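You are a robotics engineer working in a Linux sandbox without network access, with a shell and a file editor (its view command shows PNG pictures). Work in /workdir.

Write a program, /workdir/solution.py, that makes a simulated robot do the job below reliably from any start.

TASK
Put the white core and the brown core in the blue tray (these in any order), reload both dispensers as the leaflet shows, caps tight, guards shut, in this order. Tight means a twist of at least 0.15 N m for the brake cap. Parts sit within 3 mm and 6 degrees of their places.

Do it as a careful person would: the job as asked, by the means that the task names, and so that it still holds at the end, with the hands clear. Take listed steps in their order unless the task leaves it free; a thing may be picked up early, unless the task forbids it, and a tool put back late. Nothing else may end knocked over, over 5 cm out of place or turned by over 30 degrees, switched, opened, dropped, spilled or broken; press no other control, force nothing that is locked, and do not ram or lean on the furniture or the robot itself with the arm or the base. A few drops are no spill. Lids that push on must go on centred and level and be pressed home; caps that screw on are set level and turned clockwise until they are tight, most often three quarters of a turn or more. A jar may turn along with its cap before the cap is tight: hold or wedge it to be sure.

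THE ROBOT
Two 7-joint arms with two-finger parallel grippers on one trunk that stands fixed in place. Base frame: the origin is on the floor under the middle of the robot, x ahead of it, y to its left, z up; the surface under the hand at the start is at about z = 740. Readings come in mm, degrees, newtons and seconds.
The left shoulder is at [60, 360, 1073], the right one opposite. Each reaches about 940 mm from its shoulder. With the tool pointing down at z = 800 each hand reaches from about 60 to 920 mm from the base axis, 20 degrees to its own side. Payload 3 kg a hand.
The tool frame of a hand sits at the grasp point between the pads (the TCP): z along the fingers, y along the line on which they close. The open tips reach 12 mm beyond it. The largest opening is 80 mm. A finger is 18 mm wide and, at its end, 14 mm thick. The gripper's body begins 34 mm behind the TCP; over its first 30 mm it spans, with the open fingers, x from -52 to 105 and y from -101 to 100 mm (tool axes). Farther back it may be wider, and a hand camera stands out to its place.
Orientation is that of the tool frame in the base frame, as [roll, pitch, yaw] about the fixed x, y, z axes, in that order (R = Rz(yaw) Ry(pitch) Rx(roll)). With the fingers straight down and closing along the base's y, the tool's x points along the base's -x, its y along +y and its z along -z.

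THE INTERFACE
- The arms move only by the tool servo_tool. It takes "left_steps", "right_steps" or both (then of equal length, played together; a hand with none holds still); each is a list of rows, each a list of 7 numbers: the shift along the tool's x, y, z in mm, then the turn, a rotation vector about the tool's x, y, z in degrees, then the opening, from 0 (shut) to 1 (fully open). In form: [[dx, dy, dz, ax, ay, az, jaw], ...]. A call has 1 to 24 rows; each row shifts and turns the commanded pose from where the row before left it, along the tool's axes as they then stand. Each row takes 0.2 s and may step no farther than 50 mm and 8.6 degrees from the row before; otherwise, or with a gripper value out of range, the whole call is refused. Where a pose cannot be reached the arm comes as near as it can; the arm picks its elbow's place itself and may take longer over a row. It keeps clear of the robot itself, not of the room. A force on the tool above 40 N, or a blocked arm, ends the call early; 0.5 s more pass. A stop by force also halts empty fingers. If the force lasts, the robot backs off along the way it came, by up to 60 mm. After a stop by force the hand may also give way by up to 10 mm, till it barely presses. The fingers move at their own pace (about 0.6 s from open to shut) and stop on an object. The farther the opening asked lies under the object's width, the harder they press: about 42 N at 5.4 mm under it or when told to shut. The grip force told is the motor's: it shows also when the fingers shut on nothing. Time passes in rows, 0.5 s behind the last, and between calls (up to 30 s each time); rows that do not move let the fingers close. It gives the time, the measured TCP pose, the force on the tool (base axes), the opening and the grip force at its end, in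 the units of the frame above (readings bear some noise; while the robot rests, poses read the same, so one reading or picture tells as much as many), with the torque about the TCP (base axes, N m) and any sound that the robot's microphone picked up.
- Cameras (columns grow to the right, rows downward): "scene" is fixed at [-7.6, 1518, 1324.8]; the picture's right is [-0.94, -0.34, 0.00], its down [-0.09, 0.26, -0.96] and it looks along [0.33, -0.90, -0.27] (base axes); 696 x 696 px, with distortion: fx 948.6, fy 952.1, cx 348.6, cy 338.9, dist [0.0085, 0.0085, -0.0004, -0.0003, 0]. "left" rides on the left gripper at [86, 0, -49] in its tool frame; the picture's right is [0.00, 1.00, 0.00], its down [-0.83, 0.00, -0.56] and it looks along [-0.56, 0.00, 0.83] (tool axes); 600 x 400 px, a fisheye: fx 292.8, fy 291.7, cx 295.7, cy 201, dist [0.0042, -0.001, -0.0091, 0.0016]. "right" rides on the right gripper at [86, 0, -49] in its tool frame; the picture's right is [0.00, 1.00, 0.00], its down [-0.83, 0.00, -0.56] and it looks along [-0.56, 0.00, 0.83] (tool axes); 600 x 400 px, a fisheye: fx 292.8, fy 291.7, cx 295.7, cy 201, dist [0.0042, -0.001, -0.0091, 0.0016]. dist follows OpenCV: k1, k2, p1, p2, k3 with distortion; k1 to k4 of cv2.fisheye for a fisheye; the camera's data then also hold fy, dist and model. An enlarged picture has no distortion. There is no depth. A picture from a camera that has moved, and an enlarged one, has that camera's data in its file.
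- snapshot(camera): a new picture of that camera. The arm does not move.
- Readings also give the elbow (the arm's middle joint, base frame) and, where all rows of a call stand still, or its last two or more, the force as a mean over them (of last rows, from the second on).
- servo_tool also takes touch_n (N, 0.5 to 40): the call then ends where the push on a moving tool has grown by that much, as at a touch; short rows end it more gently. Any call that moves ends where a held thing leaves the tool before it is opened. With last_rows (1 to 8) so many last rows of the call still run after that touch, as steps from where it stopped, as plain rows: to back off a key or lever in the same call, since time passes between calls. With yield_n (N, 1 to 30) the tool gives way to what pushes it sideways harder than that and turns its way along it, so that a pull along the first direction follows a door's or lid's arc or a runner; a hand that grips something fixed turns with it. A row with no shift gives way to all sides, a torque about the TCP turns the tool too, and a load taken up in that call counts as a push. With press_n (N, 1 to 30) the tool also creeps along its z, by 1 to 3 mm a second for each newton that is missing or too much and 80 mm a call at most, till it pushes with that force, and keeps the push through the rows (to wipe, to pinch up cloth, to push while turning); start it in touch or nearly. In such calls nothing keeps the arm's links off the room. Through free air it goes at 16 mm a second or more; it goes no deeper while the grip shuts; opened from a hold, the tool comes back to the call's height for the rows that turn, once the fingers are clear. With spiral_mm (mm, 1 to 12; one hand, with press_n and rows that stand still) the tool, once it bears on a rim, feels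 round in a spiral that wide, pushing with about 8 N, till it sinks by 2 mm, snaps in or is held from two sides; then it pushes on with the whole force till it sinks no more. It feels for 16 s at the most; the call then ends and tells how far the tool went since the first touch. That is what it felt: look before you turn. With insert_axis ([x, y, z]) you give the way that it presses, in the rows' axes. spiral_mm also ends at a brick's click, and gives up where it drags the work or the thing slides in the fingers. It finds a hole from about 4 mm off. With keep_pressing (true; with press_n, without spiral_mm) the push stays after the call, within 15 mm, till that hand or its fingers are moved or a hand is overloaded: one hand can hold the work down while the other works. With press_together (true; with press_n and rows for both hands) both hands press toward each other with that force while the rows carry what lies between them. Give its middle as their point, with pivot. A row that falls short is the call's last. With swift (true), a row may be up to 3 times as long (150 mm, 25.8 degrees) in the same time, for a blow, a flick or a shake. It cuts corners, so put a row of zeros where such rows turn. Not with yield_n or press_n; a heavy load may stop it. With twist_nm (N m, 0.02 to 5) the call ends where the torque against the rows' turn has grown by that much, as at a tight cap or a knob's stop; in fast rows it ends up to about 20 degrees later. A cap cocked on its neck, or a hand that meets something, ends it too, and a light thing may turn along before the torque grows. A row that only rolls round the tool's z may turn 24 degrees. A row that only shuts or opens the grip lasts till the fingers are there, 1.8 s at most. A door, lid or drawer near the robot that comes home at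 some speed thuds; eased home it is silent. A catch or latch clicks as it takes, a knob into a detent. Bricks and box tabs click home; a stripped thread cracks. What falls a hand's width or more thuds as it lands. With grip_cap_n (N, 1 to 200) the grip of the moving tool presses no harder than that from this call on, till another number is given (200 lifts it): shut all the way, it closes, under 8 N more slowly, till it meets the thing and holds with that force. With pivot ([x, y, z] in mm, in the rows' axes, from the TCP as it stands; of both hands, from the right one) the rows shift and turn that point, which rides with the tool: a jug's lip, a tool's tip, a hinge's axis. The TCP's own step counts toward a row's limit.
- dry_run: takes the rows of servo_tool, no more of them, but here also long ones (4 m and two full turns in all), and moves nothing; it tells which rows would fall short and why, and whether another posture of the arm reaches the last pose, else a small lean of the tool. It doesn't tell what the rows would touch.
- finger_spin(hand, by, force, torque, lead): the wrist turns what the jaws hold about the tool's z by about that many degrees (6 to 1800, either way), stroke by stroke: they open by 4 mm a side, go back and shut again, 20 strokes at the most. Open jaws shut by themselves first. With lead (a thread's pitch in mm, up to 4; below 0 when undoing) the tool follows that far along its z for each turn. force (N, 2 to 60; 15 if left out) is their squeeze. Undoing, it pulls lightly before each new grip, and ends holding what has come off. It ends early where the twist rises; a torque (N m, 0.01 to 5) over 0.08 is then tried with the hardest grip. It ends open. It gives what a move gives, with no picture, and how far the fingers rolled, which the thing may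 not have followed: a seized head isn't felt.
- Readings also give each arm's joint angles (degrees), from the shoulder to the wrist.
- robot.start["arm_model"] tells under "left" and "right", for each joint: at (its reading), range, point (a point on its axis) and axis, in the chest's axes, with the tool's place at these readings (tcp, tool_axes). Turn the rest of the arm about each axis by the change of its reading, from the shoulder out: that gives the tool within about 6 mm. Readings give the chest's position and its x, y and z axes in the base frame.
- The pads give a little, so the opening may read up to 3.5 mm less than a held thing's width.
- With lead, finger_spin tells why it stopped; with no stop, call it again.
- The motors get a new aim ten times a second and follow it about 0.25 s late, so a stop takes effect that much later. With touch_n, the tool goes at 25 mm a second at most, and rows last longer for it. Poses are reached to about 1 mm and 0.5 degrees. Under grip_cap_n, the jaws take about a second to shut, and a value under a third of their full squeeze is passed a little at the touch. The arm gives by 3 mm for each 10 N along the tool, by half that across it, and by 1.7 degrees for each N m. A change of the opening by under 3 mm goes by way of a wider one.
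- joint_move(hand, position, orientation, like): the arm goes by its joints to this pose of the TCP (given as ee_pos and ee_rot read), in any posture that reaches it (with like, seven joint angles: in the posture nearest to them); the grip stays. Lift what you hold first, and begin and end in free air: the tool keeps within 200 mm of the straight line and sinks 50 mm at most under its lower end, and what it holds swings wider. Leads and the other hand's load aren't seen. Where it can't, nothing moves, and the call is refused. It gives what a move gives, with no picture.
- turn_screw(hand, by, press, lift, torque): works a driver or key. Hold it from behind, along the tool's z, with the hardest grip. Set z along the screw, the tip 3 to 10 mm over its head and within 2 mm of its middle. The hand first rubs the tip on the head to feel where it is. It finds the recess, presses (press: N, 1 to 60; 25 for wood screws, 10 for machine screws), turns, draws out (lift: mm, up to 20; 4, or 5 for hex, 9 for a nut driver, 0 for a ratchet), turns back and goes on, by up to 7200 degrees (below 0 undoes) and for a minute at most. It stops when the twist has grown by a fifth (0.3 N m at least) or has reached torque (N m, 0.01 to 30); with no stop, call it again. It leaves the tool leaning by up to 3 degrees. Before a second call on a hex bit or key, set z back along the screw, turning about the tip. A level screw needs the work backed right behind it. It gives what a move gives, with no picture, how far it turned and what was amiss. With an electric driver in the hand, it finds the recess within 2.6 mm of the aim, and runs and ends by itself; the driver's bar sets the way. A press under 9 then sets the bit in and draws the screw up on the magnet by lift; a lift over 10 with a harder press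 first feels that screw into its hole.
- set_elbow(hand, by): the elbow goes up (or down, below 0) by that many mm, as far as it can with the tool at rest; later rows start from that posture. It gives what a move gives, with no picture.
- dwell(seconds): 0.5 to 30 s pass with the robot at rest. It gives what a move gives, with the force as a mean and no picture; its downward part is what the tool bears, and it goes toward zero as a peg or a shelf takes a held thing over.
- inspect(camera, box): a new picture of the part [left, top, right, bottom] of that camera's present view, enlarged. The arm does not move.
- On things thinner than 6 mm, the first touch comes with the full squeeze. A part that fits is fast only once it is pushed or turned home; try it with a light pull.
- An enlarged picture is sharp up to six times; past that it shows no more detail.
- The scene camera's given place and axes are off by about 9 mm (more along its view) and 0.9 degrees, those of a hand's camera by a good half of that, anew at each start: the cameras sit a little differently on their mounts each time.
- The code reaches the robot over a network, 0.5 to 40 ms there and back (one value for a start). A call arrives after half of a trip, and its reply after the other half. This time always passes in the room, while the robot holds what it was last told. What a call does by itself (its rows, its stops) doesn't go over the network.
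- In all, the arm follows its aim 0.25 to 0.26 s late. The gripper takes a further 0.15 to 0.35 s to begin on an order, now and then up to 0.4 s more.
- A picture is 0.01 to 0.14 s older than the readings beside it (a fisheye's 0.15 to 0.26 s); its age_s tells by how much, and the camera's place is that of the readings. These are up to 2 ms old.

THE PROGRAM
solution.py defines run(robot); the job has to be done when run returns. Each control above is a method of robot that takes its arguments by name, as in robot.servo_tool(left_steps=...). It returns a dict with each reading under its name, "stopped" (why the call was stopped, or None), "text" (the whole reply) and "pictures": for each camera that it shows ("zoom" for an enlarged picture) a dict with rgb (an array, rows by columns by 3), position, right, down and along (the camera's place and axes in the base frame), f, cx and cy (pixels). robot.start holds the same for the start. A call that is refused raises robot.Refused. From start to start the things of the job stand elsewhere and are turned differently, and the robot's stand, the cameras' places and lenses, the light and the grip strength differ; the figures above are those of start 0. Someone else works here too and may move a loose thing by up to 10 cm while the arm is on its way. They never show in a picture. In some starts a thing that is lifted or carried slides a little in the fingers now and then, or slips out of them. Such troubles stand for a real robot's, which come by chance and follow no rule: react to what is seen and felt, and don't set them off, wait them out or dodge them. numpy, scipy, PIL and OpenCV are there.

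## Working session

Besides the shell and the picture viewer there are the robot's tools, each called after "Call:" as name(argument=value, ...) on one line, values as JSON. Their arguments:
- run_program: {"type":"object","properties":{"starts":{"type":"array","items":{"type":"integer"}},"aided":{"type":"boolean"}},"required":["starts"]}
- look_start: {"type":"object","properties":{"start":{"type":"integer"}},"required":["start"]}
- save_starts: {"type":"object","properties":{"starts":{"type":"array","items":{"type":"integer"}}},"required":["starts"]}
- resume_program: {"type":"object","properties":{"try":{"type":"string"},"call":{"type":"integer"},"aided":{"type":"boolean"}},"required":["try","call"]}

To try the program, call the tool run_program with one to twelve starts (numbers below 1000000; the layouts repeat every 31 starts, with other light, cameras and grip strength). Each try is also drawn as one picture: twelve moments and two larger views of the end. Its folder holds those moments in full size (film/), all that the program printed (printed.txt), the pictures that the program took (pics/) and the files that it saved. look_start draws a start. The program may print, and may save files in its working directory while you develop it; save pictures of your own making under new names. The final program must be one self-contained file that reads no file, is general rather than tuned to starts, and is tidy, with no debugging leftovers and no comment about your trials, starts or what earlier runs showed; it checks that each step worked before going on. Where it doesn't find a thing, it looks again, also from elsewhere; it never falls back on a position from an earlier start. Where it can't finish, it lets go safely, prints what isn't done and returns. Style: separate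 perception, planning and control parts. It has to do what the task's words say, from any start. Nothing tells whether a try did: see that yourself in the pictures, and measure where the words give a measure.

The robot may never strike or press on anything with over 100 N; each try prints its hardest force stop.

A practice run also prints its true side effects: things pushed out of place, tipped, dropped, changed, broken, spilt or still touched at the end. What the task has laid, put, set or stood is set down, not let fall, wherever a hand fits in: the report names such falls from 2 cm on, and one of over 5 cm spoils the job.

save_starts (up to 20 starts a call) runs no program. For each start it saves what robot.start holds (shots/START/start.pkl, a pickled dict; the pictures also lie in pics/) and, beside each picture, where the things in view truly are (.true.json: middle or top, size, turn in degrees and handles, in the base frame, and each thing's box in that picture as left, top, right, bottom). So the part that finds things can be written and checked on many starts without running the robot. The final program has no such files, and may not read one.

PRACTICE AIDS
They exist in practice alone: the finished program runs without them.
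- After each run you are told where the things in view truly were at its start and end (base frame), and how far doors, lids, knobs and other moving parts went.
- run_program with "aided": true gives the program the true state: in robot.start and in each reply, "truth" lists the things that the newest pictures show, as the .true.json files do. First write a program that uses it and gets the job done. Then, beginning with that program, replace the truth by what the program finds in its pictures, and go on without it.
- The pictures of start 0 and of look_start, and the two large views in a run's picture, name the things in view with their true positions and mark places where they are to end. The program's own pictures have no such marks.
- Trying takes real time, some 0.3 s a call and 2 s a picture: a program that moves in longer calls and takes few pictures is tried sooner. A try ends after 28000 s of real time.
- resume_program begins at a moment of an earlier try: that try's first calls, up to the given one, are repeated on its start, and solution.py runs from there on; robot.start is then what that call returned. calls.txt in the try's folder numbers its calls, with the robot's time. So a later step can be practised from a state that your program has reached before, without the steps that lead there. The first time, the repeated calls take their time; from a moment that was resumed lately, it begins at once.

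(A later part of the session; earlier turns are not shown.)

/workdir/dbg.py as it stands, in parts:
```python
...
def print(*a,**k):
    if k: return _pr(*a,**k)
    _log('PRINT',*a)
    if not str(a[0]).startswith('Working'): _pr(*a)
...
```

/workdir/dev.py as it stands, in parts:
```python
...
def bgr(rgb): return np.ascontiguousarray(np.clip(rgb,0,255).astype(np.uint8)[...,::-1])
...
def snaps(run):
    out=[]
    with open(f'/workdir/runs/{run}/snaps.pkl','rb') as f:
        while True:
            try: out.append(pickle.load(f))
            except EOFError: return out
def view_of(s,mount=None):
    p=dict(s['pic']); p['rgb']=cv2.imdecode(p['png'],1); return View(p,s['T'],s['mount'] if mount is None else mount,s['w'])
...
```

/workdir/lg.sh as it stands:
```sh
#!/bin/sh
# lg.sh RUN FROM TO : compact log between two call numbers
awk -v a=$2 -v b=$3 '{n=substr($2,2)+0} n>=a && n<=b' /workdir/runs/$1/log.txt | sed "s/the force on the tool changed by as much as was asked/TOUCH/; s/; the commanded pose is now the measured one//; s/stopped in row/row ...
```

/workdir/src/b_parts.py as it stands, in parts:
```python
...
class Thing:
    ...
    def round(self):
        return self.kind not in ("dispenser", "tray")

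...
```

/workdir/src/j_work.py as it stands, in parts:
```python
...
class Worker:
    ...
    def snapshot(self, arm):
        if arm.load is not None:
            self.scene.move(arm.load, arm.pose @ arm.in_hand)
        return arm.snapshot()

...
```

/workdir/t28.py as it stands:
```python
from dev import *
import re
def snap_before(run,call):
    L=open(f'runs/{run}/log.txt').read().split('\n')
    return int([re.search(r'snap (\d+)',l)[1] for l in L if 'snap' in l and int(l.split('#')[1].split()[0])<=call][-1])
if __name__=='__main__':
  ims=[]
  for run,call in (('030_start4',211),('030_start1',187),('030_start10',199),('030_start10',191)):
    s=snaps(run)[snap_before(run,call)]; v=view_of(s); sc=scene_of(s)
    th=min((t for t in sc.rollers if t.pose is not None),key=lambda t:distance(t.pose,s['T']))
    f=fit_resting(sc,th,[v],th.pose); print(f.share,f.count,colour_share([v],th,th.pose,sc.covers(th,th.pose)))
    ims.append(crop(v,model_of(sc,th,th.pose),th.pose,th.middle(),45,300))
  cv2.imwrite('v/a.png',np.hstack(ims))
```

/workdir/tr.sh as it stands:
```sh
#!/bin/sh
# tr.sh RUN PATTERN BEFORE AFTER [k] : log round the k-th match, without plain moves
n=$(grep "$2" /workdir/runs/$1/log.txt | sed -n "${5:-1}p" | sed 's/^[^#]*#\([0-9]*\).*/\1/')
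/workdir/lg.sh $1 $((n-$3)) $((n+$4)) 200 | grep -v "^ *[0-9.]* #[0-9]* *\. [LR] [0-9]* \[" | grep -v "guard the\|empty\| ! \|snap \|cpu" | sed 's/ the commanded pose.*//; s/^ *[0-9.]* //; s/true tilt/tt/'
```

Call:
run_program(starts=[2,4,5,6,20,30,17,0,3,14], aided=true)

```text
start 2: the program ran to its end; ended at 896 s after 388 calls; force stops 0; side effects: none; picture: runs/034_start2/film.png
truly, at the start (base frame, mm): white core middle [573.0, 408.0, 770.0], turned 104.0 degrees; scrap tray top [787.0, -392.0, 744.0], turned -118.0 degrees; brown core middle [613.0, -416.0, 770.0], turned -83.0 degrees; orange hand dispenser middle [617.0, 404.0, 770.0], turned -96.0 degrees; pressure roller middle [670.0, -213.0, 758.0], turned 159.0 degrees; yellow refill roll middle [595.0, -48.0, 757.0], turned 88.0 degrees; teal hand dispenser middle [607.0, -371.0, 770.0], turned 7.0 degrees; pressure roller middle [804.0, -171.0, 770.0], turned 178.0 degrees; red refill roll middle [597.0, 171.0, 757.0], turned 116.0 degrees; brake cap middle [835.0, 390.0, 751.0], turned 160.0 degrees; brake cap middle [807.0, 259.0, 751.0], turned -49.0 degrees; orange hand dispenser guard middle [660.0, 317.0, 770.0], turned to 70.0 degrees (shut 14.0, open 70.0); teal hand dispenser guard middle [683.0, -310.0, 770.0], turned to 70.0 degrees (shut 14.0, open 70.0); blue tray middle [787.0, -392.0, 755.0], turned -118.0 degrees
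truly, at the end (base frame, mm): white core middle [765.0, -434.0, 762.0], turned -167.0 degrees; scrap tray top [787.0, -392.0, 744.0], turned -118.0 degrees; brown core middle [808.0, -351.0, 762.0], turned -59.0 degrees; orange hand dispenser middle [787.0, 106.0, 782.0], turned -89.0 degrees; pressure roller middle [829.0, -79.0, 781.0], turned -113.0 degrees; yellow refill roll middle [741.0, 105.0, 781.0], turned 90.0 degrees; teal hand dispenser middle [788.0, -83.0, 782.0], turned -90.0 degrees; pressure roller middle [829.0, 112.0, 781.0], turned 115.0 degrees; red refill roll middle [743.0, -84.0, 781.0], turned 122.0 degrees; brake cap middle [742.0, 105.0, 810.0], turned 145.0 degrees; brake cap middle [743.0, -84.0, 810.0], turned -113.0 degrees
truly, parts that move: orange hand dispenser guard turns from 14 (shut) to 70 (open) degrees: 70 at the start, 5.1 to 70.3 on the way, 5.1 at the end; teal hand dispenser guard turns from 14 (shut) to 70 (open) degrees: 70 at the start, 5.2 to 70.3 on the way, 5.2 at the end; light switch rocker turns from -7 (shut) to 7 (open) degrees: 7 at the start, 7 to 7 on the way, 7 at the end
All done.
time 896 calls 388 pictures 61

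start 4: the program ran to its end; ended at 825 s after 361 calls; force stops 0; side effects: none; picture: runs/034_start4/film.png
truly, at the start (base frame, mm): white core middle [381.0, 442.0, 770.0], turned 48.0 degrees; scrap tray top [690.0, -372.0, 744.0], turned -96.0 degrees; brown core middle [452.0, -407.0, 770.0], turned -66.0 degrees; orange hand dispenser middle [402.0, 403.0, 770.0], turned -152.0 degrees; pressure roller middle [472.0, -220.0, 758.0], turned 59.0 degrees; yellow refill roll middle [392.0, -77.0, 757.0], turned 106.0 degrees; teal hand dispenser middle [433.0, -366.0, 770.0], turned 24.0 degrees; pressure roller middle [385.0, 28.0, 758.0], turned 173.0 degrees; red refill roll middle [375.0, 187.0, 757.0], turned -140.0 degrees; brake cap middle [775.0, 294.0, 751.0], turned -148.0 degrees; brake cap middle [619.0, 263.0, 751.0], turned -176.0 degrees; leaflet middle [795.0, -23.0, 873.0], turned -90.0 degrees; orange hand dispenser guard middle [354.0, 319.0, 770.0], turned to 70.0 degrees (shut 14.0, open 70.0); teal hand dispenser guard middle [487.0, -286.0, 770.0], turned to 70.0 degrees (shut 14.0, open 70.0); blue tray middle [690.0, -372.0, 755.0], turned -96.0 degrees
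truly, at the end (base frame, mm): white core middle [685.0, -420.0, 762.0], turned 136.0 degrees; scrap tray top [690.0, -372.0, 744.0], turned -96.0 degrees; brown core middle [694.0, -324.0, 762.0], turned -144.0 degrees; orange hand dispenser middle [587.0, 106.0, 782.0], turned -89.0 degrees; pressure roller middle [629.0, -79.0, 781.0], turned 180.0 degrees; yellow refill roll middle [542.0, 105.0, 781.0], turned 69.0 degrees; teal hand dispenser middle [588.0, -83.0, 782.0], turned -90.0 degrees; pressure roller middle [628.0, 111.0, 781.0], turned -97.0 degrees; red refill roll middle [543.0, -83.0, 781.0], turned 16.0 degrees; brake cap middle [542.0, 105.0, 810.0], turned -157.0 degrees; brake cap middle [543.0, -84.0, 810.0], turned -12.0 degrees; end stop middle [535.0, -710.0, 773.0], turned -90.0 degrees; blue tray middle [690.0, -372.0, 755.0], turned -96.0 degrees
truly, parts that move: orange hand dispenser guard turns from 14 (shut) to 70 (open) degrees: 70 at the start, 5.4 to 70.5 on the way, 5.4 at the end; teal hand dispenser guard turns from 14 (shut) to 70 (open) degrees: 70 at the start, 4.9 to 70.1 on the way, 4.9 at the end; door lever turns from 0 (shut) to 40 (open) degrees: -0 at the start, -0 to -0 on the way, -0 at the end
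All done.
time 825 calls 361 pictures 57

start 5: the program ran to its end; ended at 893 s after 370 calls; force stops 0; side effects: none; picture: runs/034_start5/film.png
truly, at the start (base frame, mm): white core middle [518.0, 330.0, 770.0], turned 128.0 degrees; scrap tray top [780.0, -455.0, 744.0], turned -79.0 degrees; brown core middle [396.0, -466.0, 770.0], turned 163.0 degrees; orange hand dispenser middle [561.0, 344.0, 770.0], turned -72.0 degrees; pressure roller middle [592.0, -184.0, 770.0], turned -49.0 degrees; yellow refill roll middle [454.0, -156.0, 757.0], turned 87.0 degrees; teal hand dispenser middle [439.0, -479.0, 770.0], turned -107.0 degrees; pressure roller middle [614.0, -75.0, 770.0], turned -121.0 degrees; red refill roll middle [449.0, 130.0, 757.0], turned -20.0 degrees; brake cap middle [815.0, 272.0, 751.0], turned -28.0 degrees; brake cap middle [668.0, 209.0, 751.0], turned 96.0 degrees; orange hand dispenser guard middle [634.0, 281.0, 770.0], turned to 70.0 degrees (shut 14.0, open 70.0); leaflet middle [844.0, -80.0, 873.0], turned -90.0 degrees; blue tray middle [780.0, -455.0, 755.0], turned -79.0 degrees
truly, at the end (base frame, mm): white core middle [770.0, -408.0, 762.0], turned 89.0 degrees; scrap tray top [780.0, -455.0, 744.0], turned -79.0 degrees; brown core middle [790.0, -502.0, 762.0], turned -36.0 degrees; orange hand dispenser middle [637.0, 56.0, 782.0], turned -89.0 degrees; pressure roller middle [679.0, 61.0, 781.0], turned 72.0 degrees; yellow refill roll middle [592.0, 56.0, 781.0], turned -100.0 degrees; teal hand dispenser middle [637.0, -134.0, 782.0], turned -89.0 degrees; pressure roller middle [679.0, -129.0, 781.0], turned 3.0 degrees; red refill roll middle [592.0, -133.0, 781.0],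 turned -25.0 degrees; brake cap middle [592.0, 56.0, 810.0], turned -36.0 degrees; brake cap middle [592.0, -134.0, 810.0], turned -102.0 degrees; end stop middle [585.0, -760.0, 773.0], turned -90.0 degrees
truly, parts that move: orange hand dispenser guard turns from 14 (shut) to 70 (open) degrees: 70 at the start, 5.2 to 70 on the way, 5.2 at the end; teal hand dispenser guard turns from 14 (shut) to 70 (open) degrees: 70 at the start, 4.6 to 70 on the way, 4.7 at the end
All done.
time 893 calls 370 pictures 60

start 6: the program ran to its end; ended at 995 s after 462 calls; force stops 0; side effects: none; picture: runs/034_start6/film.png
truly, at the start (base frame, mm): white core middle [536.0, 433.0, 770.0], turned 95.0 degrees; scrap tray top [811.0, -334.0, 744.0], turned -105.0 degrees; brown core middle [556.0, -314.0, 770.0], turned 119.0 degrees; orange hand dispenser middle [579.0, 422.0, 770.0], turned -105.0 degrees; pressure roller middle [638.0, -50.0, 770.0], turned 149.0 degrees; yellow refill roll middle [520.0, -57.0, 757.0], turned 85.0 degrees; teal hand dispenser middle [578.0, -353.0, 770.0], turned -151.0 degrees; pressure roller middle [705.0, 85.0, 770.0], turned 168.0 degrees; red refill roll middle [504.0, 105.0, 757.0], turned 130.0 degrees; brake cap middle [818.0, 427.0, 751.0], turned 106.0 degrees; brake cap middle [491.0, 288.0, 751.0], turned -178.0 degrees; orange hand dispenser guard middle [608.0, 329.0, 770.0], turned to 70.0 degrees (shut 14.0, open 70.0); blue tray middle [811.0, -334.0, 755.0], turned -105.0 degrees; teal hand dispenser guard middle [532.0, -438.0, 770.0], turned to 70.0 degrees (shut 14.0, open 70.0); leaflet middle [891.0, 23.0, 873.0], turned -91.0 degrees
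truly, at the end (base frame, mm): white core middle [823.0, -287.0, 762.0], turned -16.0 degrees; scrap tray top [811.0, -334.0, 744.0], turned -105.0 degrees; brown core middle [798.0, -380.0, 762.0], turned 32.0 degrees; orange hand dispenser middle [691.0, 155.0, 782.0], turned -91.0 degrees; pressure roller middle [430.0, 241.0, 769.0], turned 73.0 degrees; yellow refill roll middle [647.0, 155.0, 781.0], turned -128.0 degrees; teal hand dispenser middle [472.0, 243.0, 770.0], turned 87.0 degrees; pressure roller middle [733.0, 158.0, 781.0], turned 103.0 degrees; red refill roll middle [517.0, 240.0, 769.0], turned 140.0 degrees; brake cap middle [818.0, 427.0, 751.0], turned 106.0 degrees; brake cap middle [517.0, 241.0, 798.0], turned -15.0 degrees; teal hand dispenser guard middle [422.0, 327.0, 770.0], turned to 72.8 degrees (shut 14.0, open 70.0); end stop middle [635.0, -660.0, 773.0], turned -90.0 degrees; steel roller middle [510.0, -800.0, 763.0], turned 0.0 degrees
truly, parts that move: orange hand dispenser guard turns from 14 (shut) to 70 (open) degrees: 70 at the start, 70 to 70.4 on the way, 70.4 at the end; teal hand dispenser guard turns from 14 (shut) to 70 (open) degrees: 70 at the start, 69.2 to 95 on the way, 72.8 at the end; door lever turns from 0 (shut) to 40 (open) degrees: -0 at the start, -0 to -0 on the way, -0 at the end
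Trouble: things are not where they were
Trouble: the fingers met something on the way down
Stopped: the teal dispenser is nowhere to be seen. Not done: the teal dispenser into its nest; a roller onto the teal dispenser; the red roll onto the teal dispenser; a cap onto the teal dispenser; the cap of the teal dispenser tight; a cap onto the orange dispenser; the cap of the orange dispenser tight; the guard of the teal dispenser shut; the guard of the orange dispenser shut
time 995 calls 462 pictures 85

start 20: the program ran to its end; ended at 909 s after 395 calls; force stops 0; side effects: none; picture: runs/034_start20/film.png
truly, at the start (base frame, mm): white core middle [694.0, 310.0, 770.0], turned -143.0 degrees; scrap tray top [787.0, -338.0, 744.0], turned -93.0 degrees; brown core middle [609.0, -409.0, 770.0], turned -56.0 degrees; orange hand dispenser middle [681.0, 353.0, 770.0], turned 17.0 degrees; pressure roller middle [721.0, 20.0, 770.0], turned 173.0 degrees; yellow refill roll middle [540.0, -40.0, 757.0], turned 87.0 degrees; teal hand dispenser middle [584.0, -372.0, 770.0], turned 34.0 degrees; pressure roller middle [524.0, -144.0, 772.0], turned 176.0 degrees; red refill roll middle [531.0, 141.0, 757.0], turned -52.0 degrees; brake cap middle [921.0, 325.0, 751.0], turned -82.0 degrees; brake cap middle [530.0, 438.0, 751.0], turned -43.0 degrees; teal hand dispenser guard middle [624.0, -284.0, 770.0], turned to 70.0 degrees (shut 14.0, open 70.0); orange hand dispenser guard middle [745.0, 426.0, 770.0], turned to 70.0 degrees (shut 14.0, open 70.0); blue tray middle [787.0, -338.0, 755.0], turned -93.0 degrees; leaflet middle [944.0, 20.0, 873.0], turned -90.0 degrees
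truly, at the end (base frame, mm): white core middle [784.0, -385.0, 762.0], turned -94.0 degrees; scrap tray top [787.0, -338.0, 744.0], turned -93.0 degrees; brown core middle [788.0, -291.0, 762.0], turned -52.0 degrees; orange hand dispenser middle [737.0, 156.0, 782.0], turned -89.0 degrees; pressure roller middle [779.0, -29.0, 781.0], turned 83.0 degrees; yellow refill roll middle [692.0, 155.0, 781.0], turned -91.0 degrees; teal hand dispenser middle [738.0, -34.0, 782.0], turned -89.0 degrees; pressure roller middle [779.0, 161.0, 781.0], turned -147.0 degrees; red refill roll middle [693.0, -35.0, 781.0], turned -46.0 degrees; brake cap middle [693.0, -35.0, 810.0], turned -96.0 degrees; brake cap middle [692.0, 155.0, 810.0], turned -54.0 degrees; end stop middle [685.0, -660.0, 773.0], turned -90.0 degrees
truly, parts that move: teal hand dispenser guard turns from 14 (shut) to 70 (open) degrees: 70 at the start, 6.4 to 70 on the way, 6.4 at the end; orange hand dispenser guard turns from 14 (shut) to 70 (open) degrees: 70 at the start, 6.3 to 75 on the way, 6.3 at the end
All done.
time 909 calls 395 pictures 60

start 30: the program ran to its end; ended at 896 s after 376 calls; force stops 0; side effects: none; picture: runs/034_start30/film.png
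truly, at the start (base frame, mm): white core middle [550.0, 357.0, 770.0], turned -49.0 degrees; scrap tray top [791.0, -415.0, 744.0], turned -85.0 degrees; brown core middle [500.0, -305.0, 770.0], turned 180.0 degrees; orange hand dispenser middle [508.0, 341.0, 770.0], turned 111.0 degrees; pressure roller middle [571.0, -232.0, 754.0], turned -85.0 degrees; yellow refill roll middle [497.0, -54.0, 757.0], turned 94.0 degrees; teal hand dispenser middle [545.0, -305.0, 770.0], turned -90.0 degrees; pressure roller middle [561.0, -385.0, 758.0], turned -155.0 degrees; red refill roll middle [504.0, 134.0, 757.0], turned -140.0 degrees; brake cap middle [688.0, 286.0, 751.0], turned -117.0 degrees; brake cap middle [919.0, 267.0, 751.0], turned 13.0 degrees; orange hand dispenser guard middle [431.0, 400.0, 770.0], turned to 70.0 degrees (shut 14.0, open 70.0); teal hand dispenser guard middle [596.0, -387.0, 770.0], turned to 70.0 degrees (shut 14.0, open 70.0)
truly, at the end (base frame, mm): white core middle [785.0, -369.0, 762.0], turned -88.0 degrees; scrap tray top [791.0, -415.0, 744.0], turned -85.0 degrees; brown core middle [796.0, -463.0, 762.0], turned 142.0 degrees; orange hand dispenser middle [688.0, 105.0, 782.0], turned -89.0 degrees; pressure roller middle [729.0, -79.0, 781.0], turned -167.0 degrees; yellow refill roll middle [643.0, 104.0, 781.0], turned -80.0 degrees; teal hand dispenser middle [687.0, -84.0, 782.0], turned -89.0 degrees; pressure roller middle [730.0, 110.0, 781.0], turned -60.0 degrees; red refill roll middle [642.0, -85.0, 781.0], turned 29.0 degrees; brake cap middle [643.0, -85.0, 810.0], turned -127.0 degrees; brake cap middle [643.0, 105.0, 810.0], turned 11.0 degrees; end stop middle [635.0, -710.0, 773.0], turned -90.0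 degrees
truly, parts that move: orange hand dispenser guard turns from 14 (shut) to 70 (open) degrees: 70 at the start, 5.5 to 76.9 on the way, 5.5 at the end; teal hand dispenser guard turns from 14 (shut) to 70 (open) degrees: 70 at the start, 5.8 to 70.9 on the way, 5.8 at the end; door lever turns from 0 (shut) to 40 (open) degrees: -0 at the start, -0 to -0 on the way, -0 at the end
All done.
time 896 calls 376 pictures 60

start 17: the program ran to its end; ended at 935 s after 406 calls; force stops 0; side effects: none; picture: runs/034_start17/film.png
truly, at the start (base frame, mm): white core middle [603.0, 339.0, 770.0], turned -139.0 degrees; scrap tray top [894.0, -356.0, 744.0], turned -58.0 degrees; brown core middle [702.0, -367.0, 770.0], turned -37.0 degrees; orange hand dispenser middle [587.0, 381.0, 770.0], turned 21.0 degrees; pressure roller middle [799.0, 155.0, 770.0], turned -63.0 degrees; yellow refill roll middle [595.0, -55.0, 757.0], turned 92.0 degrees; teal hand dispenser middle [666.0, -339.0, 770.0], turned 53.0 degrees; pressure roller middle [780.0, 15.0, 770.0], turned 89.0 degrees; red refill roll middle [584.0, 103.0, 757.0], turned -21.0 degrees; brake cap middle [744.0, 425.0, 751.0], turned 42.0 degrees; brake cap middle [890.0, 297.0, 751.0], turned 176.0 degrees; teal hand dispenser guard middle [675.0, -243.0, 770.0], turned to 70.0 degrees (shut 14.0, open 70.0); orange hand dispenser guard middle [645.0, 458.0, 770.0], turned to 70.0 degrees (shut 14.0, open 70.0); blue tray middle [894.0, -356.0, 755.0], turned -58.0 degrees
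truly, at the end (base frame, mm): white core middle [866.0, -316.0, 762.0], turned 61.0 degrees; scrap tray top [894.0, -356.0, 744.0], turned -58.0 degrees; brown core middle [916.0, -397.0, 762.0], turned 173.0 degrees; orange hand dispenser middle [788.0, 156.0, 782.0], turned -89.0 degrees; pressure roller middle [831.0, -30.0, 781.0], turned -46.0 degrees; yellow refill roll middle [743.0, 155.0, 781.0], turned -106.0 degrees; teal hand dispenser middle [789.0, -34.0, 782.0], turned -90.0 degrees; pressure roller middle [830.0, 160.0, 781.0], turned 25.0 degrees; red refill roll middle [744.0, -34.0, 781.0], turned -22.0 degrees; brake cap middle [743.0, 155.0, 810.0], turned 30.0 degrees; brake cap middle [744.0, -34.0, 810.0], turned 132.0 degrees
truly, parts that move: teal hand dispenser guard turns from 14 (shut) to 70 (open) degrees: 70 at the start, 5.2 to 70.1 on the way, 5.2 at the end; orange hand dispenser guard turns from 14 (shut) to 70 (open) degrees: 70 at the start, 7.1 to 73 on the way, 7.1 at the end
Trouble: things are not where they were
All done.
time 936 calls 406 pictures 65

start 0: the program ran to its end; ended at 924 s after 378 calls; force stops 0; side effects: none; picture: runs/034_start0/film.png
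truly, at the start (base frame, mm): white core middle [520.0, 263.0, 770.0], turned -128.0 degrees; scrap tray top [644.0, -443.0, 744.0], turned -86.0 degrees; brown core middle [441.0, -454.0, 770.0], turned -81.0 degrees; orange hand dispenser middle [496.0, 302.0, 770.0], turned 32.0 degrees; pressure roller middle [562.0, 32.0, 748.0], turned 88.0 degrees; yellow refill roll middle [504.0, -150.0, 757.0], turned 90.0 degrees; teal hand dispenser middle [434.0, -409.0, 770.0], turned 9.0 degrees; pressure roller middle [459.0, -239.0, 772.0], turned -68.0 degrees; red refill roll middle [485.0, 11.0, 757.0], turned -81.0 degrees; brake cap middle [823.0, 240.0, 751.0], turned 174.0 degrees; brake cap middle [684.0, 218.0, 751.0], turned 122.0 degrees; teal hand dispenser guard middle [506.0, -345.0, 770.0], turned to 70.0 degrees (shut 14.0, open 70.0); blue tray middle [644.0, -443.0, 755.0], turned -86.0 degrees; orange hand dispenser guard middle [539.0, 389.0, 770.0], turned to 70.0 degrees (shut 14.0, open 70.0); leaflet middle [890.0, -83.0, 873.0], turned -90.0 degrees
truly, at the end (base frame, mm): white core middle [648.0, -491.0, 762.0], turned 84.0 degrees; scrap tray top [644.0, -443.0, 744.0], turned -86.0 degrees; brown core middle [641.0, -395.0, 762.0], turned -133.0 degrees; orange hand dispenser middle [687.0, 56.0, 782.0], turned -89.0 degrees; pressure roller middle [731.0, -130.0, 781.0], turned 94.0 degrees; yellow refill roll middle [642.0, 55.0, 781.0], turned 120.0 degrees; teal hand dispenser middle [689.0, -135.0, 782.0], turned -90.0 degrees; pressure roller middle [729.0, 61.0, 781.0], turned -54.0 degrees; red refill roll middle [644.0, -135.0, 781.0], turned -63.0 degrees; brake cap middle [642.0, 55.0, 810.0], turned 163.0 degrees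; brake cap middle [644.0, -135.0, 810.0], turned 53.0 degrees; blue tray middle [644.0, -443.0, 755.0], turned -86.0 degrees
truly, parts that move: teal hand dispenser guard turns from 14 (shut) to 70 (open) degrees: 70 at the start, 5.5 to 70.1 on the way, 5.5 at the end; orange hand dispenser guard turns from 14 (shut) to 70 (open) degrees: 70 at the start, 4.8 to 74.5 on the way, 4.8 at the end; light switch rocker turns from -7 (shut) to 7 (open) degrees: 7 at the start, 7 to 7 on the way, 7 at the end
Trouble: no hand can get at it
Trouble: the fingers did not shut on it
All done.
time 924 calls 378 pictures 64

start 3: the program ran to its end; ended at 908 s after 392 calls; force stops 0; side effects: none; picture: runs/034_start3/film.png
truly, at the start (base frame, mm): white core middle [597.0, 315.0, 770.0], turned 120.0 degrees; scrap tray top [862.0, -379.0, 744.0], turned -89.0 degrees; brown core middle [676.0, -357.0, 770.0], turned 88.0 degrees; orange hand dispenser middle [642.0, 323.0, 770.0], turned -80.0 degrees; pressure roller middle [576.0, -385.0, 758.0], turned 90.0 degrees; yellow refill roll middle [578.0, -43.0, 757.0], turned 39.0 degrees; teal hand dispenser middle [674.0, -402.0, 770.0], turned 178.0 degrees; pressure roller middle [798.0, -175.0, 770.0], turned -151.0 degrees; red refill roll middle [550.0, 154.0, 757.0], turned -148.0 degrees; brake cap middle [856.0, 406.0, 751.0], turned -140.0 degrees; brake cap middle [848.0, 269.0, 751.0], turned -22.0 degrees; orange hand dispenser guard middle [707.0, 252.0, 770.0], turned to 70.0 degrees (shut 14.0, open 70.0); teal hand dispenser guard middle [590.0, -450.0, 770.0], turned to 70.0 degrees (shut 14.0, open 70.0)
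truly, at the end (base frame, mm): white core middle [858.0, -332.0, 762.0], turned 80.0 degrees; scrap tray top [862.0, -379.0, 744.0], turned -89.0 degrees; brown core middle [859.0, -427.0, 762.0], turned 30.0 degrees; orange hand dispenser middle [788.0, 106.0, 782.0], turned -89.0 degrees; pressure roller middle [830.0, 111.0, 781.0], turned 139.0 degrees; yellow refill roll middle [743.0, 105.0, 781.0], turned 40.0 degrees; teal hand dispenser middle [788.0, -83.0, 782.0], turned -90.0 degrees; pressure roller middle [830.0, -80.0, 781.0], turned -72.0 degrees; red refill roll middle [743.0, -85.0, 781.0], turned 158.0 degrees; brake cap middle [743.0, 104.0, 810.0], turned -151.0 degrees; brake cap middle [743.0, -84.0, 810.0], turned -32.0 degrees
truly, parts that move: orange hand dispenser guard turns from 14 (shut) to 70 (open) degrees: 70 at the start, 4.9 to 70.1 on the way, 4.9 at the end; teal hand dispenser guard turns from 14 (shut) to 70 (open) degrees: 70 at the start, 5.8 to 70 on the way, 5.9 at the end
Trouble: things are not where they were
All done.
time 908 calls 392 pictures 66

start 14: the program ran to its end; ended at 960 s after 434 calls; force stops 0; side effects: none; picture: runs/034_start14/film.png
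truly, at the start (base frame, mm): white core middle [453.0, 280.0, 770.0], turned -173.0 degrees; scrap tray top [797.0, -420.0, 744.0], turned -96.0 degrees; brown core middle [531.0, -328.0, 770.0], turned -169.0 degrees; orange hand dispenser middle [463.0, 324.0, 770.0], turned -13.0 degrees; pressure roller middle [566.0, 4.0, 758.0], turned -120.0 degrees; yellow refill roll middle [490.0, -89.0, 757.0], turned -87.0 degrees; teal hand dispenser middle [575.0, -319.0, 770.0], turned -79.0 degrees; pressure roller middle [701.0, -106.0, 770.0], turned 114.0 degrees; red refill roll middle [490.0, 127.0, 757.0], turned 172.0 degrees; brake cap middle [870.0, 346.0, 751.0], turned 155.0 degrees; brake cap middle [731.0, 306.0, 751.0], turned 114.0 degrees; teal hand dispenser guard middle [641.0, -390.0, 770.0], turned to 70.0 degrees (shut 14.0, open 70.0); orange hand dispenser guard middle [554.0, 356.0, 770.0], turned to 70.0 degrees (shut 14.0, open 70.0); blue tray middle [797.0, -420.0, 755.0], turned -96.0 degrees; leaflet middle [894.0, -30.0, 873.0], turned -90.0 degrees
truly, at the end (base frame, mm): white core middle [791.0, -467.0, 762.0], turned 75.0 degrees; scrap tray top [797.0, -420.0, 744.0], turned -96.0 degrees; brown core middle [802.0, -372.0, 762.0], turned -42.0 degrees; orange hand dispenser middle [688.0, 106.0, 782.0], turned -90.0 degrees; pressure roller middle [729.0, -79.0, 781.0], turned 6.0 degrees; yellow refill roll middle [643.0, 106.0, 781.0], turned -88.0 degrees; teal hand dispenser middle [688.0, -84.0, 782.0], turned -90.0 degrees; pressure roller middle [729.0, 110.0, 781.0], turned -82.0 degrees; red refill roll middle [643.0, -84.0, 781.0], turned -26.0 degrees; brake cap middle [643.0, 106.0, 810.0], turned 171.0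 degrees; brake cap middle [643.0, -84.0, 810.0], turned 103.0 degrees; end stop middle [635.0, -710.0, 773.0], turned -90.0 degrees
truly, parts that move: teal hand dispenser guard turns from 14 (shut) to 70 (open) degrees: 70 at the start, 5.1 to 70.1 on the way, 5.1 at the end; orange hand dispenser guard turns from 14 (shut) to 70 (open) degrees: 70 at the start, 5.7 to 72.7 on the way, 5.7 at the end; light switch rocker turns from -7 (shut) to 7 (open) degrees: 7 at the start, 7 to 7 on the way, 7 at the end; door lever turns from 0 (shut) to 40 (open) degrees: -0 at the start, -0 to -0 on the way, -0 at the end
Trouble: it slipped out of the fingers
Trouble: things are not where they were
All done.
time 960 calls 434 pictures 69
```

```bash
cd /workdir && grep -n "PRINT" runs/034_start6/log.txt | cut -c1-150; ./tr.sh 034_start6 "PRINT Trouble" 12 45 1
```

```text
55:  86.6 #56   PRINT Working on: the white core into the tray
119: 198.1 #100  PRINT Working on: the brown core into the tray
153: 235.4 #122  PRINT Working on: the teal dispenser into its nest
212: 310.8 #166  PRINT Working on: the orange dispenser into its nest
310: 433.8 #239  PRINT Working on: a roller onto the teal dispenser
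343: 472.6 #261  PRINT Working on: a roller onto the orange dispenser
374: 511.4 #282  PRINT Working on: the red roll onto the teal dispenser
411: 554.1 #305  PRINT Working on: the yellow roll onto the orange dispenser
448: 597.8 #327  PRINT Working on: a cap onto the teal dispenser
487: 632.5 #348  PRINT Working on: the cap of the teal dispenser tight
507: 782.9 #362  PRINT Trouble: things are not where they were
522: 804.5 #372  PRINT Working on: a cap onto the teal dispenser
535: 828.0 #380  PRINT Trouble: the fingers met something on the way down
613: 976.1 #457  PRINT Stopped: the teal dispenser is nowhere to be seen. Not done: the teal dispenser into its nest; a roller onto the teal dispenser
622: 995.0 #462  PRINT time 995 calls 462 pictures 85
#351 see the grey cap: [644.5 -33.9 802.3] yaw 0.1 tilt 0.0 | err [0.5 0.1 0.8] tt 0 moved [0.4 0.5 0. ]
#354 . L 9 t4 [644.8 -33.5 819.6] [179.8 -0.1 101.4] F [-0.3 -0.7 -1.1] w 39.5 J [37 45 -3] 
#355 . L finge 0 {'by': 1080.0, 'force': 20.0, 'torque': 0.3, 'lead': 1.0} [642. -33.4 816.9] [-179.5 -0.4 -69.8] F [-0.8 0.1 -0.2] w 44.9 J [ 2 54 39] 
#356 . L finge 0 {'by': 1080.0, 'force': 20.0, 'torque': 0.3, 'lead': 1.0} [645. -35.5 839.8] [179.7 -0.4 57.2] F [-0.6 0.5 0. ] w 0.1 J [16 46 21] the grip shut on nothing 
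#357 . L finge 0 {'by': 1080.0, 'force': 20.0, 'torque': 0.3, 'lead': 1.0} [645. -35.5 839.8] [179.7 -0.4 57.2] F [-0.3 -0.4 -0.3] w 0.1 J [16 46 21] the jaws are shut, and hold nothing 
#358 . L finge 0 {'by': 1080.0, 'force': 20.0, 'torque': 0.3, 'lead': 1.0} [645. -35.5 839.8] [179.7 -0.4 57.2] F [-0.1 -0.3 0.3] w 0.1 J [16 46 21] the jaws are shut, and hold nothing 
#359 = tighten False
#359 > tighten the grey cap
#362 see the grey cap: NONE 
#362 PRINT Trouble: things are not where they were
#372 SEE-OTHER the orange dispenser: [646.3 155.6 752. ] yaw -0.4 tilt 0.0 guard 70 | err [-0.5 0.4 -5. ] tt 0 yaw err 0.6 moved [4.6 0.7 0. ]
#372 SEE-OTHER the yellow roll: [646.3 155.8 764. ] yaw 149.6 tilt 0.0 | err [-0.7 0.8 0.5] tt 0 moved [ 4.6 0.7 -0. ]
#372 see the grey cap: [654.4 -36.2 802.3] yaw 0.1 tilt 0.0 | err [-0.6 1.8 -1.2] tt 6 
#372 SEE-OTHER the black roller: [733.1 158.6 764. ] yaw -60.4 tilt 0.0 | err [0.1 0.6 1. ] tt 0 moved [ 4.6 -0.7 -0. ]
#372 PRINT Working on: a cap onto the teal dispenser
#372 > carry the grey cap its place on the stud
#372 > pick the grey cap [cost 0.0 spare 57 aside 0]
#375 . R joint 0 {'position': [380.0, -480.6, 1029.9], 'orientation': [-179.5, 0.5, -179.8], 'like': [7.0, 8.7, 4.9, 105.0, -0.8, 66.4, 12.2]} [ 379.3 -480.6 1029.7] [-179.5 0.3 -179.7] F [1.1 
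#378 see the grey cap: [656. -38.1 802.3] yaw 0.1 tilt 0.0 | err [ 1. -0.1 -1.2] tt 6 moved [ 1.6 -1.9 0. ]
#380 . L 9 t4 [657.5 -38. 821.8] [-179.9 -0.1 -179.9] F [-0.4 -0.2 0.6] w 40.2 J [22 48 13] row 9 TOUCH;
#380 PRINT Trouble: the fingers met something on the way down
#390 see the grey cap: [654.5 -36.4 802.3] yaw 0.1 tilt 0.0 | err [-0.5 1.6 -1.2] tt 6 
#390 > carry the grey cap its place on the stud
#390 > pick the grey cap [cost 0.0 spare 57 aside 0]
#395 see the grey cap: [656.2 -38.3 802.3] yaw 0.1 tilt 0.0 | err [ 1.2 -0.3 -1.2] tt 6 moved [ 1.7 -1.8 0. ]
#397 . L 9 t4 [657.9 -39. 821.6] [-179.9 -0.1 -179.9] F [ 0.1 -0.8 0.8] w 40.2 J [23 48 13] row 9 TOUCH;
#399 > set_down left its place on the stud
#402 in hand share 0.65 n 82 moved [-2.2 0.3 -0.7] the grey cap: [672.1 -34.6 893.3] yaw 0.1 tilt 4.6 | err [ 1. 0.5 -0.2] tt 1
#402 see the teal dispenser: NONE 
```

```bash
cd /workdir && grep -h "finge" runs/034_start*/log.txt | sed "s/{'by.*lead': 1.0}//; s/the commanded pose.*//" | cut -c1-260 | awk '{print}' | head -60; grep -n "finger_spin" runs/034_start6/calls.txt | cut -c1-200
```

```text
 547.2 #281    ! pick Trouble the fingers did not shut on it
 547.2 #281   ! carry Trouble the fingers did not shut on it
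 547.2 #281  PRINT Trouble: the fingers did not shut on it
 683.5 #318   . R finge 0  [ 642.2 -135.1  817.2] [179.6   0.4  65.6] F [-0.3 -0.1  0.2] w 46.4 J [ 47  38 -27]  
 707.4 #319   . R finge 0  [ 642.5 -135.2  817.4] [-180.    -0.3 -143.1] F [ 0.2 -0.4  0.6] w 45.6 J [18 34  2] the twist at the wrist rose to the torque asked for 
 825.0 #349   . L finge 0  [641.9  55.4 817.8] [-179.5   -0.3  -63. ] F [-0.3 -0.2  0.7] w 45.7 J [-6 47 38]  
 848.2 #350   . L finge 0  [642.6  55.9 818.1] [-180.     0.7  142.6] F [ 0.2  0.3 -0.7] w 45.0 J [24 38  3] the twist at the wrist rose to the torque asked for 
 638.1 #328   . L finge 0  [642.6 -84.4 816.6] [-179.5    0.2  -63.6] F [-0.1 -0.2  0. ] w 44.5 J [13 57 33]  
 664.9 #329   . L finge 0  [642.1 -84.9 816.7] [179.9  -0.7  56. ] F [-0.6  0.5  0.3] w 45.9 J [25 52 16] the twist at the wrist rose to the torque asked for 
 685.3 #339    ! set_down Dropped it slipped out of the fingers
 685.3 #339   ! carry Dropped it slipped out of the fingers
 685.3 #339  PRINT Trouble: it slipped out of the fingers
 862.2 #405   . L finge 0  [642.6 105.9 816.2] [-179.3    0.   -59.4] F [-0.5 -0.2  0.8] w 44.9 J [-15  46  42]  
 884.7 #406   . L finge 0  [643.1 106.7 816.1] [179.8   0.4  90.3] F [-0.3 -0.3 -0.7] w 45.0 J [ 7 37 17] the twist at the wrist rose to the torque asked for 
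 694.2 #346   . R finge 0  [745.2 -34.6 816.5] [-180.     0.1   89.8] F [1.1 1.2 0.2] w 44.7 J [ 34  57 -14]  
 717.5 #347   . R finge 0  [745.  -35.  815.9] [180.   -0.4 -67.6] F [-0.1  0.7  0.1] w 44.1 J [12 58 19] the twist at the wrist rose to the torque asked for 
 833.4 #376   . L finge 0  [743.2 155.6 816.7] [-179.8    0.7  -52.5] F [-0.1  0.8  0. ] w 45.0 J [-12  56  38]  
 856.0 #377   . L finge 0  [743.4 155.4 816.3] [-180.    -0.6   95.6] F [ 0.3 -0.3  0.4] w 44.6 J [ 5 48 13] the twist at the wrist rose to the torque asked for 
 655.4 #328   . R finge 0  [743.1 -85.2 817.8] [179.9  -0.1  87.1] F [-0.5  0.6  0.1] w 44.8 J [ 30  52 -11]  
 678.5 #329   . R finge 0  [743.2 -85.5 817.7] [179.9   0.  -73.1] F [-1.  -0.3  0.8] w 45.0 J [ 5 54 22] the twist at the wrist rose to the torque asked for 
 797.0 #359   . L finge 0  [741.5 105.8 817.4] [-179.7   -0.2  -56.1] F [-0.2  0.  -0.2] w 44.8 J [-7 58 37]  
 819.1 #360   . L finge 0  [742.1 107.2 817.3] [179.8   0.   98.5] F [ 0.7 -0.4 -0.8] w 44.8 J [10 50 12] the twist at the wrist rose to the torque asked for 
 670.7 #327   . L finge 0  [692.2 -34.1 819.4] [179.8  -0.4 -57. ] F [-1.2  0.  -0.3] w 45.4 J [ 8 59 34]  
 696.1 #328   . L finge 0  [693.6 -34.3 820. ] [-180.     0.5  124.4] F [0.2 0.7 0. ] w 46.0 J [28 53  5] the twist at the wrist rose to the torque asked for 
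 820.1 #367   . L finge 0  [691.7 155.2 817. ] [180.    0.  -53.5] F [ 0.1 -0.7  0.7] w 45.1 J [-17  49  40]  
 844.1 #368   . L finge 0  [692.7 155.5 817.4] [-180.     0.3   96.4] F [ 0.6 -0.2  1. ] w 45.5 J [ 4 40 15] the twist at the wrist rose to the torque asked for 
 641.6 #321   . R finge 0  [742.5 -84.  816.4] [179.7  -0.1  87.3] F [0.6 0.  0.5] w 45.8 J [ 32  52 -13]  
 665.5 #322   . R finge 0  [742.3 -84.3 816. ] [179.9  -0.5 -79.8] F [ 0.3  0.  -0.4] w 46.1 J [ 7 54 19] the twist at the wrist rose to the torque asked for 
 801.6 #361   . L finge 0  [742.1 104.9 818. ] [-180.     0.1  -46.7] F [ 0.4 -0.8 -0.4] w 44.7 J [-4 56 34]  
 824.0 #362   . L finge 0  [742.5 105.8 817.4] [179.9   0.  158.1] F [-0.7  0.   0.3] w 44.2 J [20 50  0] the twist at the wrist rose to the torque asked for 
 669.0 #317   . L finge 0  [642.3 -85.4 815.9] [-179.2    0.2  -62.9] F [ 0.3 -0.1  0.1] w 45.9 J [13 57 33]  
 691.4 #318   . L finge 0  [642.4 -84.9 815.8] [179.7   0.  122.1] F [0.3 0.5 0.6] w 45.5 J [34 51  4] the twist at the wrist rose to the torque asked for 
 810.1 #349   . L finge 0  [641.3 105.5 817.7] [179.7  -0.6 -60. ] F [-0.4  0.   0.1] w 45.5 J [-13  44  39]  
 831.4 #350   . L finge 0  [642.  105.4 817.4] [180.    0.3  86. ] F [ 0.1  0.2 -0.5] w 45.5 J [ 9 36 14] the twist at the wrist rose to the torque asked for 
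 598.0 #297   . R finge 0  [543.2 -85.6 816.8] [179.9   1.   74.8] F [0.1 1.  0.6] w 44.8 J [ 58  29 -27]  
 619.5 #298   . R finge 0  [543.  -86.  816.8] [ 180.    -0.9 -122.5] F [-0.1  0.2 -0.2] w 45.3 J [23 26  5] the twist at the wrist rose to the torque asked for 
 738.0 #333   . L finge 0  [542.7 106.2 817. ] [-179.2    0.3  -73.9] F [ 0.2 -0.4  0.5] w 44.8 J [-18  35  44]  
 762.1 #334   . L finge 0  [543.6 108.4 817.3] [179.9  -0.5  62.8] F [-0.2  0.8 -0.3] w 44.9 J [ 4 26 21] the twist at the wrist rose to the torque asked for 
 647.3 #310   . R finge 0  [ 592.6 -134.3  815.4] [-180.    -0.2   67.2] F [ 0.3  0.4 -0.7] w 45.3 J [ 49  31 -25]  
 672.6 #311   . R finge 0  [ 592.5 -134.   815.6] [-180.    0. -150.] F [0.  0.6 0.8] w 44.9 J [20 28  2] the twist at the wrist rose to the torque asked for 
 795.2 #341   . L finge 0  [592.8  56.6 816.5] [179.4   0.2 -75.2] F [ 0.4  0.4 -0.7] w 45.5 J [-15  47  48]  
 819.4 #342   . L finge 0  [592.6  56.7 816.7] [-180.     0.1   66.6] F [-0.2  0.2 -0.3] w 45.0 J [ 5 36 24] the twist at the wrist rose to the torque asked for 
 710.5 #355   . L finge 0  [642.  -33.4 816.9] [-179.5   -0.4  -69.8] F [-0.8  0.1 -0.2] w 44.9 J [ 2 54 39]  
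 772.3 #356   . L finge 0  [645.  -35.5 839.8] [179.7  -0.4  57.2] F [-0.6  0.5  0. ] w 0.1 J [16 46 21] the grip shut on nothing 
 774.3 #357   . L finge 0  [645.  -35.5 839.8] [179.7  -0.4  57.2] F [-0.3 -0.4 -0.3] w 0.1 J [16 46 21] the jaws are shut, and hold nothing 
 776.3 #358   . L finge 0  [645.  -35.5 839.8] [179.7  -0.4  57.2] F [-0.1 -0.3  0.3] w 0.1 J [16 46 21] the jaws are shut, and hold nothing 
 828.0 #380    ! pick Trouble the fingers met something on the way down
 828.0 #380   ! carry Trouble the fingers met something on the way down
 828.0 #380  PRINT Trouble: the fingers met something on the way down
355:355 710.5 s finger_spin
356:356 772.3 s finger_spin
357:357 774.3 s finger_spin
358:358 776.3 s finger_spin
```

```bash
cd /workdir && export OMP_NUM_THREADS=1 && python - <<'E'
from t28 import *
S=snaps('034_start6'); ims=[]
for c in (351,362,368,378):
    s=S[snap_before('034_start6',c)]; ims.append(bgr(view_of(s).rgb))
cv2.imwrite('v/a.png',np.vstack([np.hstack(ims[:2]),np.hstack(ims[2:])]))
E
```

```text
(no output)
```

View /workdir/v/a.png

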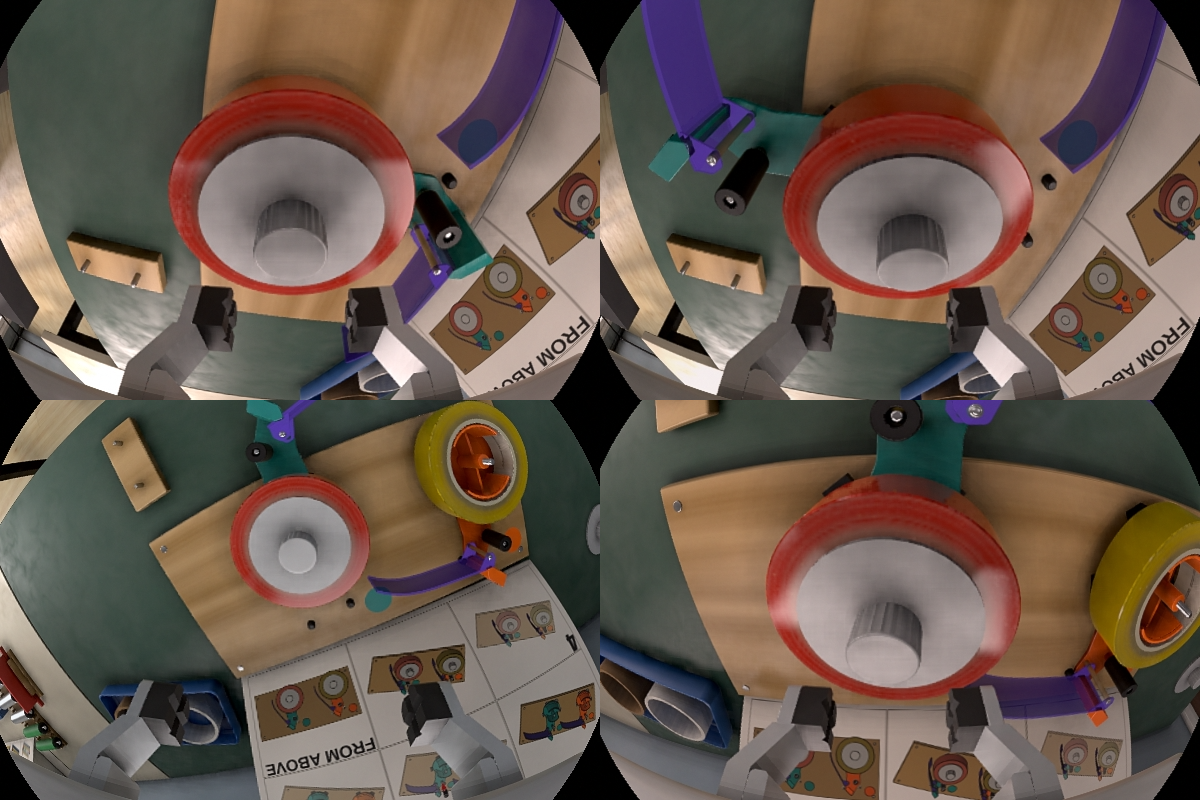

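```bash
cd /workdir && for r in 17 3; do echo == $r; ./tr.sh 034_start$r "PRINT Trouble" 6 12 1; done; echo == 0;  ./tr.sh 034_start0 "PRINT Trouble" 3 3 1; ./tr.sh 034_start0 "PRINT Trouble" 6 10 2; echo == 14; ./tr.sh 034_start14 "PRINT Trouble" 8 30 1
```

```text
== 17
#296 see the orange dispenser: [742. 154.9 752.4] yaw 1.5 tilt 0.0 guard 72 | err [-0.8 0.1 -4.6] tt 0 yaw err 0.5 moved [-0.1 -0.4 0. ]
#296 see the yellow roll: [741.9 154.6 764.4] yaw 163.5 tilt 0.0 | err [-0.1 -0.4 0.9] tt 0 moved [-0.2 -0.7 -0. ]
#296 SEE-OTHER the black roller: [829.4 160.9 764.4] yaw -64.5 tilt 0.0 | err [ 0.4 -0.1 1.4] tt 0 moved [-0.2 1.3 -0. ]
#296 = set_down True
#296 PRINT Working on: a cap onto the teal dispenser
#296 > carry the grey cap its place on the stud
#296 > pick the grey cap [cost 4.2 spare 16 aside 0]
#299 see the grey cap: NONE 
#299 PRINT Trouble: things are not where they were
#310 see the grey cap: [815.8 311.4 740.2] yaw 0.0 tilt 0.0 | err [-0.2 0.4 0.7] tt 0 
#310 > carry the grey cap its place on the stud
#310 > pick the grey cap [cost 0.7 spare 66 aside 0]
== 3
#275 see the orange dispenser: [742.5 105.8 752.2] yaw 0.2 tilt 0.0 guard 70 | err [-1.3 0.9 -4.8] tt 0 yaw err 0.2 moved [0.2 1. 0. ]
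#275 see the yellow roll: [742.9 106.6 764.2] yaw 0.2 tilt 0.0 | err [-0.1 0.6 0.7] tt 0 moved [0.6 1.7 0. ]
#275 SEE-OTHER the black roller: [829.4 109.9 764.2] yaw 48.2 tilt 0.0 | err [ 0.4 -0.1 1.2] tt 0 moved [0.2 1.1 0. ]
#275 = set_down True
#275 PRINT Working on: a cap onto the teal dispenser
#275 > carry the grey cap its place on the stud
#275 > pick the grey cap [cost 2.3 spare 31 aside 0]
#278 see the grey cap: [903.6 265.1 740. ] yaw 0.0 tilt 0.0 | err [0.6 0.1 0.5] tt 0 moved [55.9 -5. 0. ]
#278 PRINT Trouble: things are not where they were
#289 see the grey cap: [903.5 265.2 740. ] yaw 0.0 tilt 0.0 | err [0.5 0.2 0.5] tt 0 
#289 > carry the grey cap its place on the stud
#289 > pick the grey cap [cost 6.3 spare 12 aside 0]
== 0
#140 see the orange dispenser: [643.8 55.5 752.1] yaw 0.0 tilt 0.0 guard 70 | err [-1. 0.5 -4.9] tt 0 yaw err 0.0 moved [0.9 0.2 0. ]
#140 = set_down True
#140 PRINT Working on: a roller onto the teal dispenser
#140 > carry the black roller its place on the pin
#140 > pick_lying the black roller
#140 > pick the black roller None
#140 PRINT Trouble: no hand can get at it
#276 see the grey cap: [683.9 218.2 739.9] yaw 0.0 tilt 0.0 | err [-0.1 0.2 0.4] tt 0 moved [0.3 0.2 0. ]
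#279 . L 14 t4 [682. 218. 756.4] [-179.8 -0.4 -168.2] F [ 0.2 -0.8 0. ] w 40.5 J [ 35 47 -23] 
#281 PRINT Trouble: the fingers did not shut on it
#291 see the grey cap: [674.5 281.3 739.9] yaw 0.0 tilt 0.0 | err [-0.5 0.3 0.4] tt 0 
#291 > carry the grey cap its place on the stud
#291 > pick the grey cap [cost 0.1 spare 90 aside 0]
== 14
#333 see the grey cap: [869.5 346.8 739.9] yaw 0.0 tilt 0.0 | err [-0.5 0.8 0.4] tt 0 moved [-1.2 0.2 0. ]
#336 . L 14 t4 [868.5 345. 759.2] [-180. 19.9 180. ] F [0.4 0.7 0.2] w 40.0 J [ 6 65 -6] 
#338 > set_down left its place on the stud
#339 PRINT Trouble: it slipped out of the fingers
#350 see the grey cap: [860.8 344.7 739.9] yaw 0.0 tilt 0.0 | err [-0.2 -0.3 0.4] tt 0 
#350 > carry the grey cap its place on the stud
#350 > pick the grey cap [cost 1.4 spare 23 aside 0]
#353 see the grey cap: [884.9 262.3 739.9] yaw 0.0 tilt 0.0 | err [ 0.9 -0.7 0.4] tt 0 moved [ 24.1 -82.3 0. ]
#353 PRINT Trouble: things are not where they were
#364 see the grey cap: [884.6 262.8 739.9] yaw 0.0 tilt 0.0 | err [ 0.6 -0.2 0.4] tt 0 
#364 > carry the grey cap its place on the stud
#364 > pick the grey cap [cost 7.2 spare 26 aside 0]
#367 see the grey cap: [884.4 263.3 739.9] yaw 0.0 tilt 0.0 | err [0.4 0.3 0.4] tt 0 moved [-0.2 0.5 0. ]
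```

```bash
cd /workdir && cat > solution.py <<'E'
import numpy as np
np.set_printoptions(precision=2, suppress=True, linewidth=200)
def run(robot):
    def go(tag, rows, **k):
        r = robot.servo_tool(left_steps=[[float(v) for v in x] for x in rows], **k)
        print(tag, round(r['time'],1), np.array(r['left_ee_pos']), np.array(r['left_ee_rot']), 'F', np.array(r['left_contact_force']), 'T', np.array(r['left_wrist_torque']), 'w', r['left_width'], 'j7', r['left_joint angles'][6], (r['stopped'] or '')[:70])
        return r
    def roll(a, n, jaw): return [[0,0,0,0,0,a/n,jaw]]*n
    go('back', roll(-96, 4, .5))
    for k in range(10):
        go('shut', roll(0, 2, 0))
        r = go('turn', roll(192, 12, 0), twist_nm=0.1, press_n=5)
        if r['stopped']:
            print(r['text'][:600])
            for j in range(12):
                r = go('slow', roll(3, 2, 0), press_n=5)
                if abs(r['left_wrist_torque'][2]) > 0.35: break
            go('open', roll(0, 2, .5))
            break
        go('open', roll(0, 2, .5))
        go('back', roll(-192, 8, .5))
    go('up', [[0,0,-10,0,0,0,.5]]*5)
    robot.snapshot(camera='left')
E
```

```text
(no output)
```

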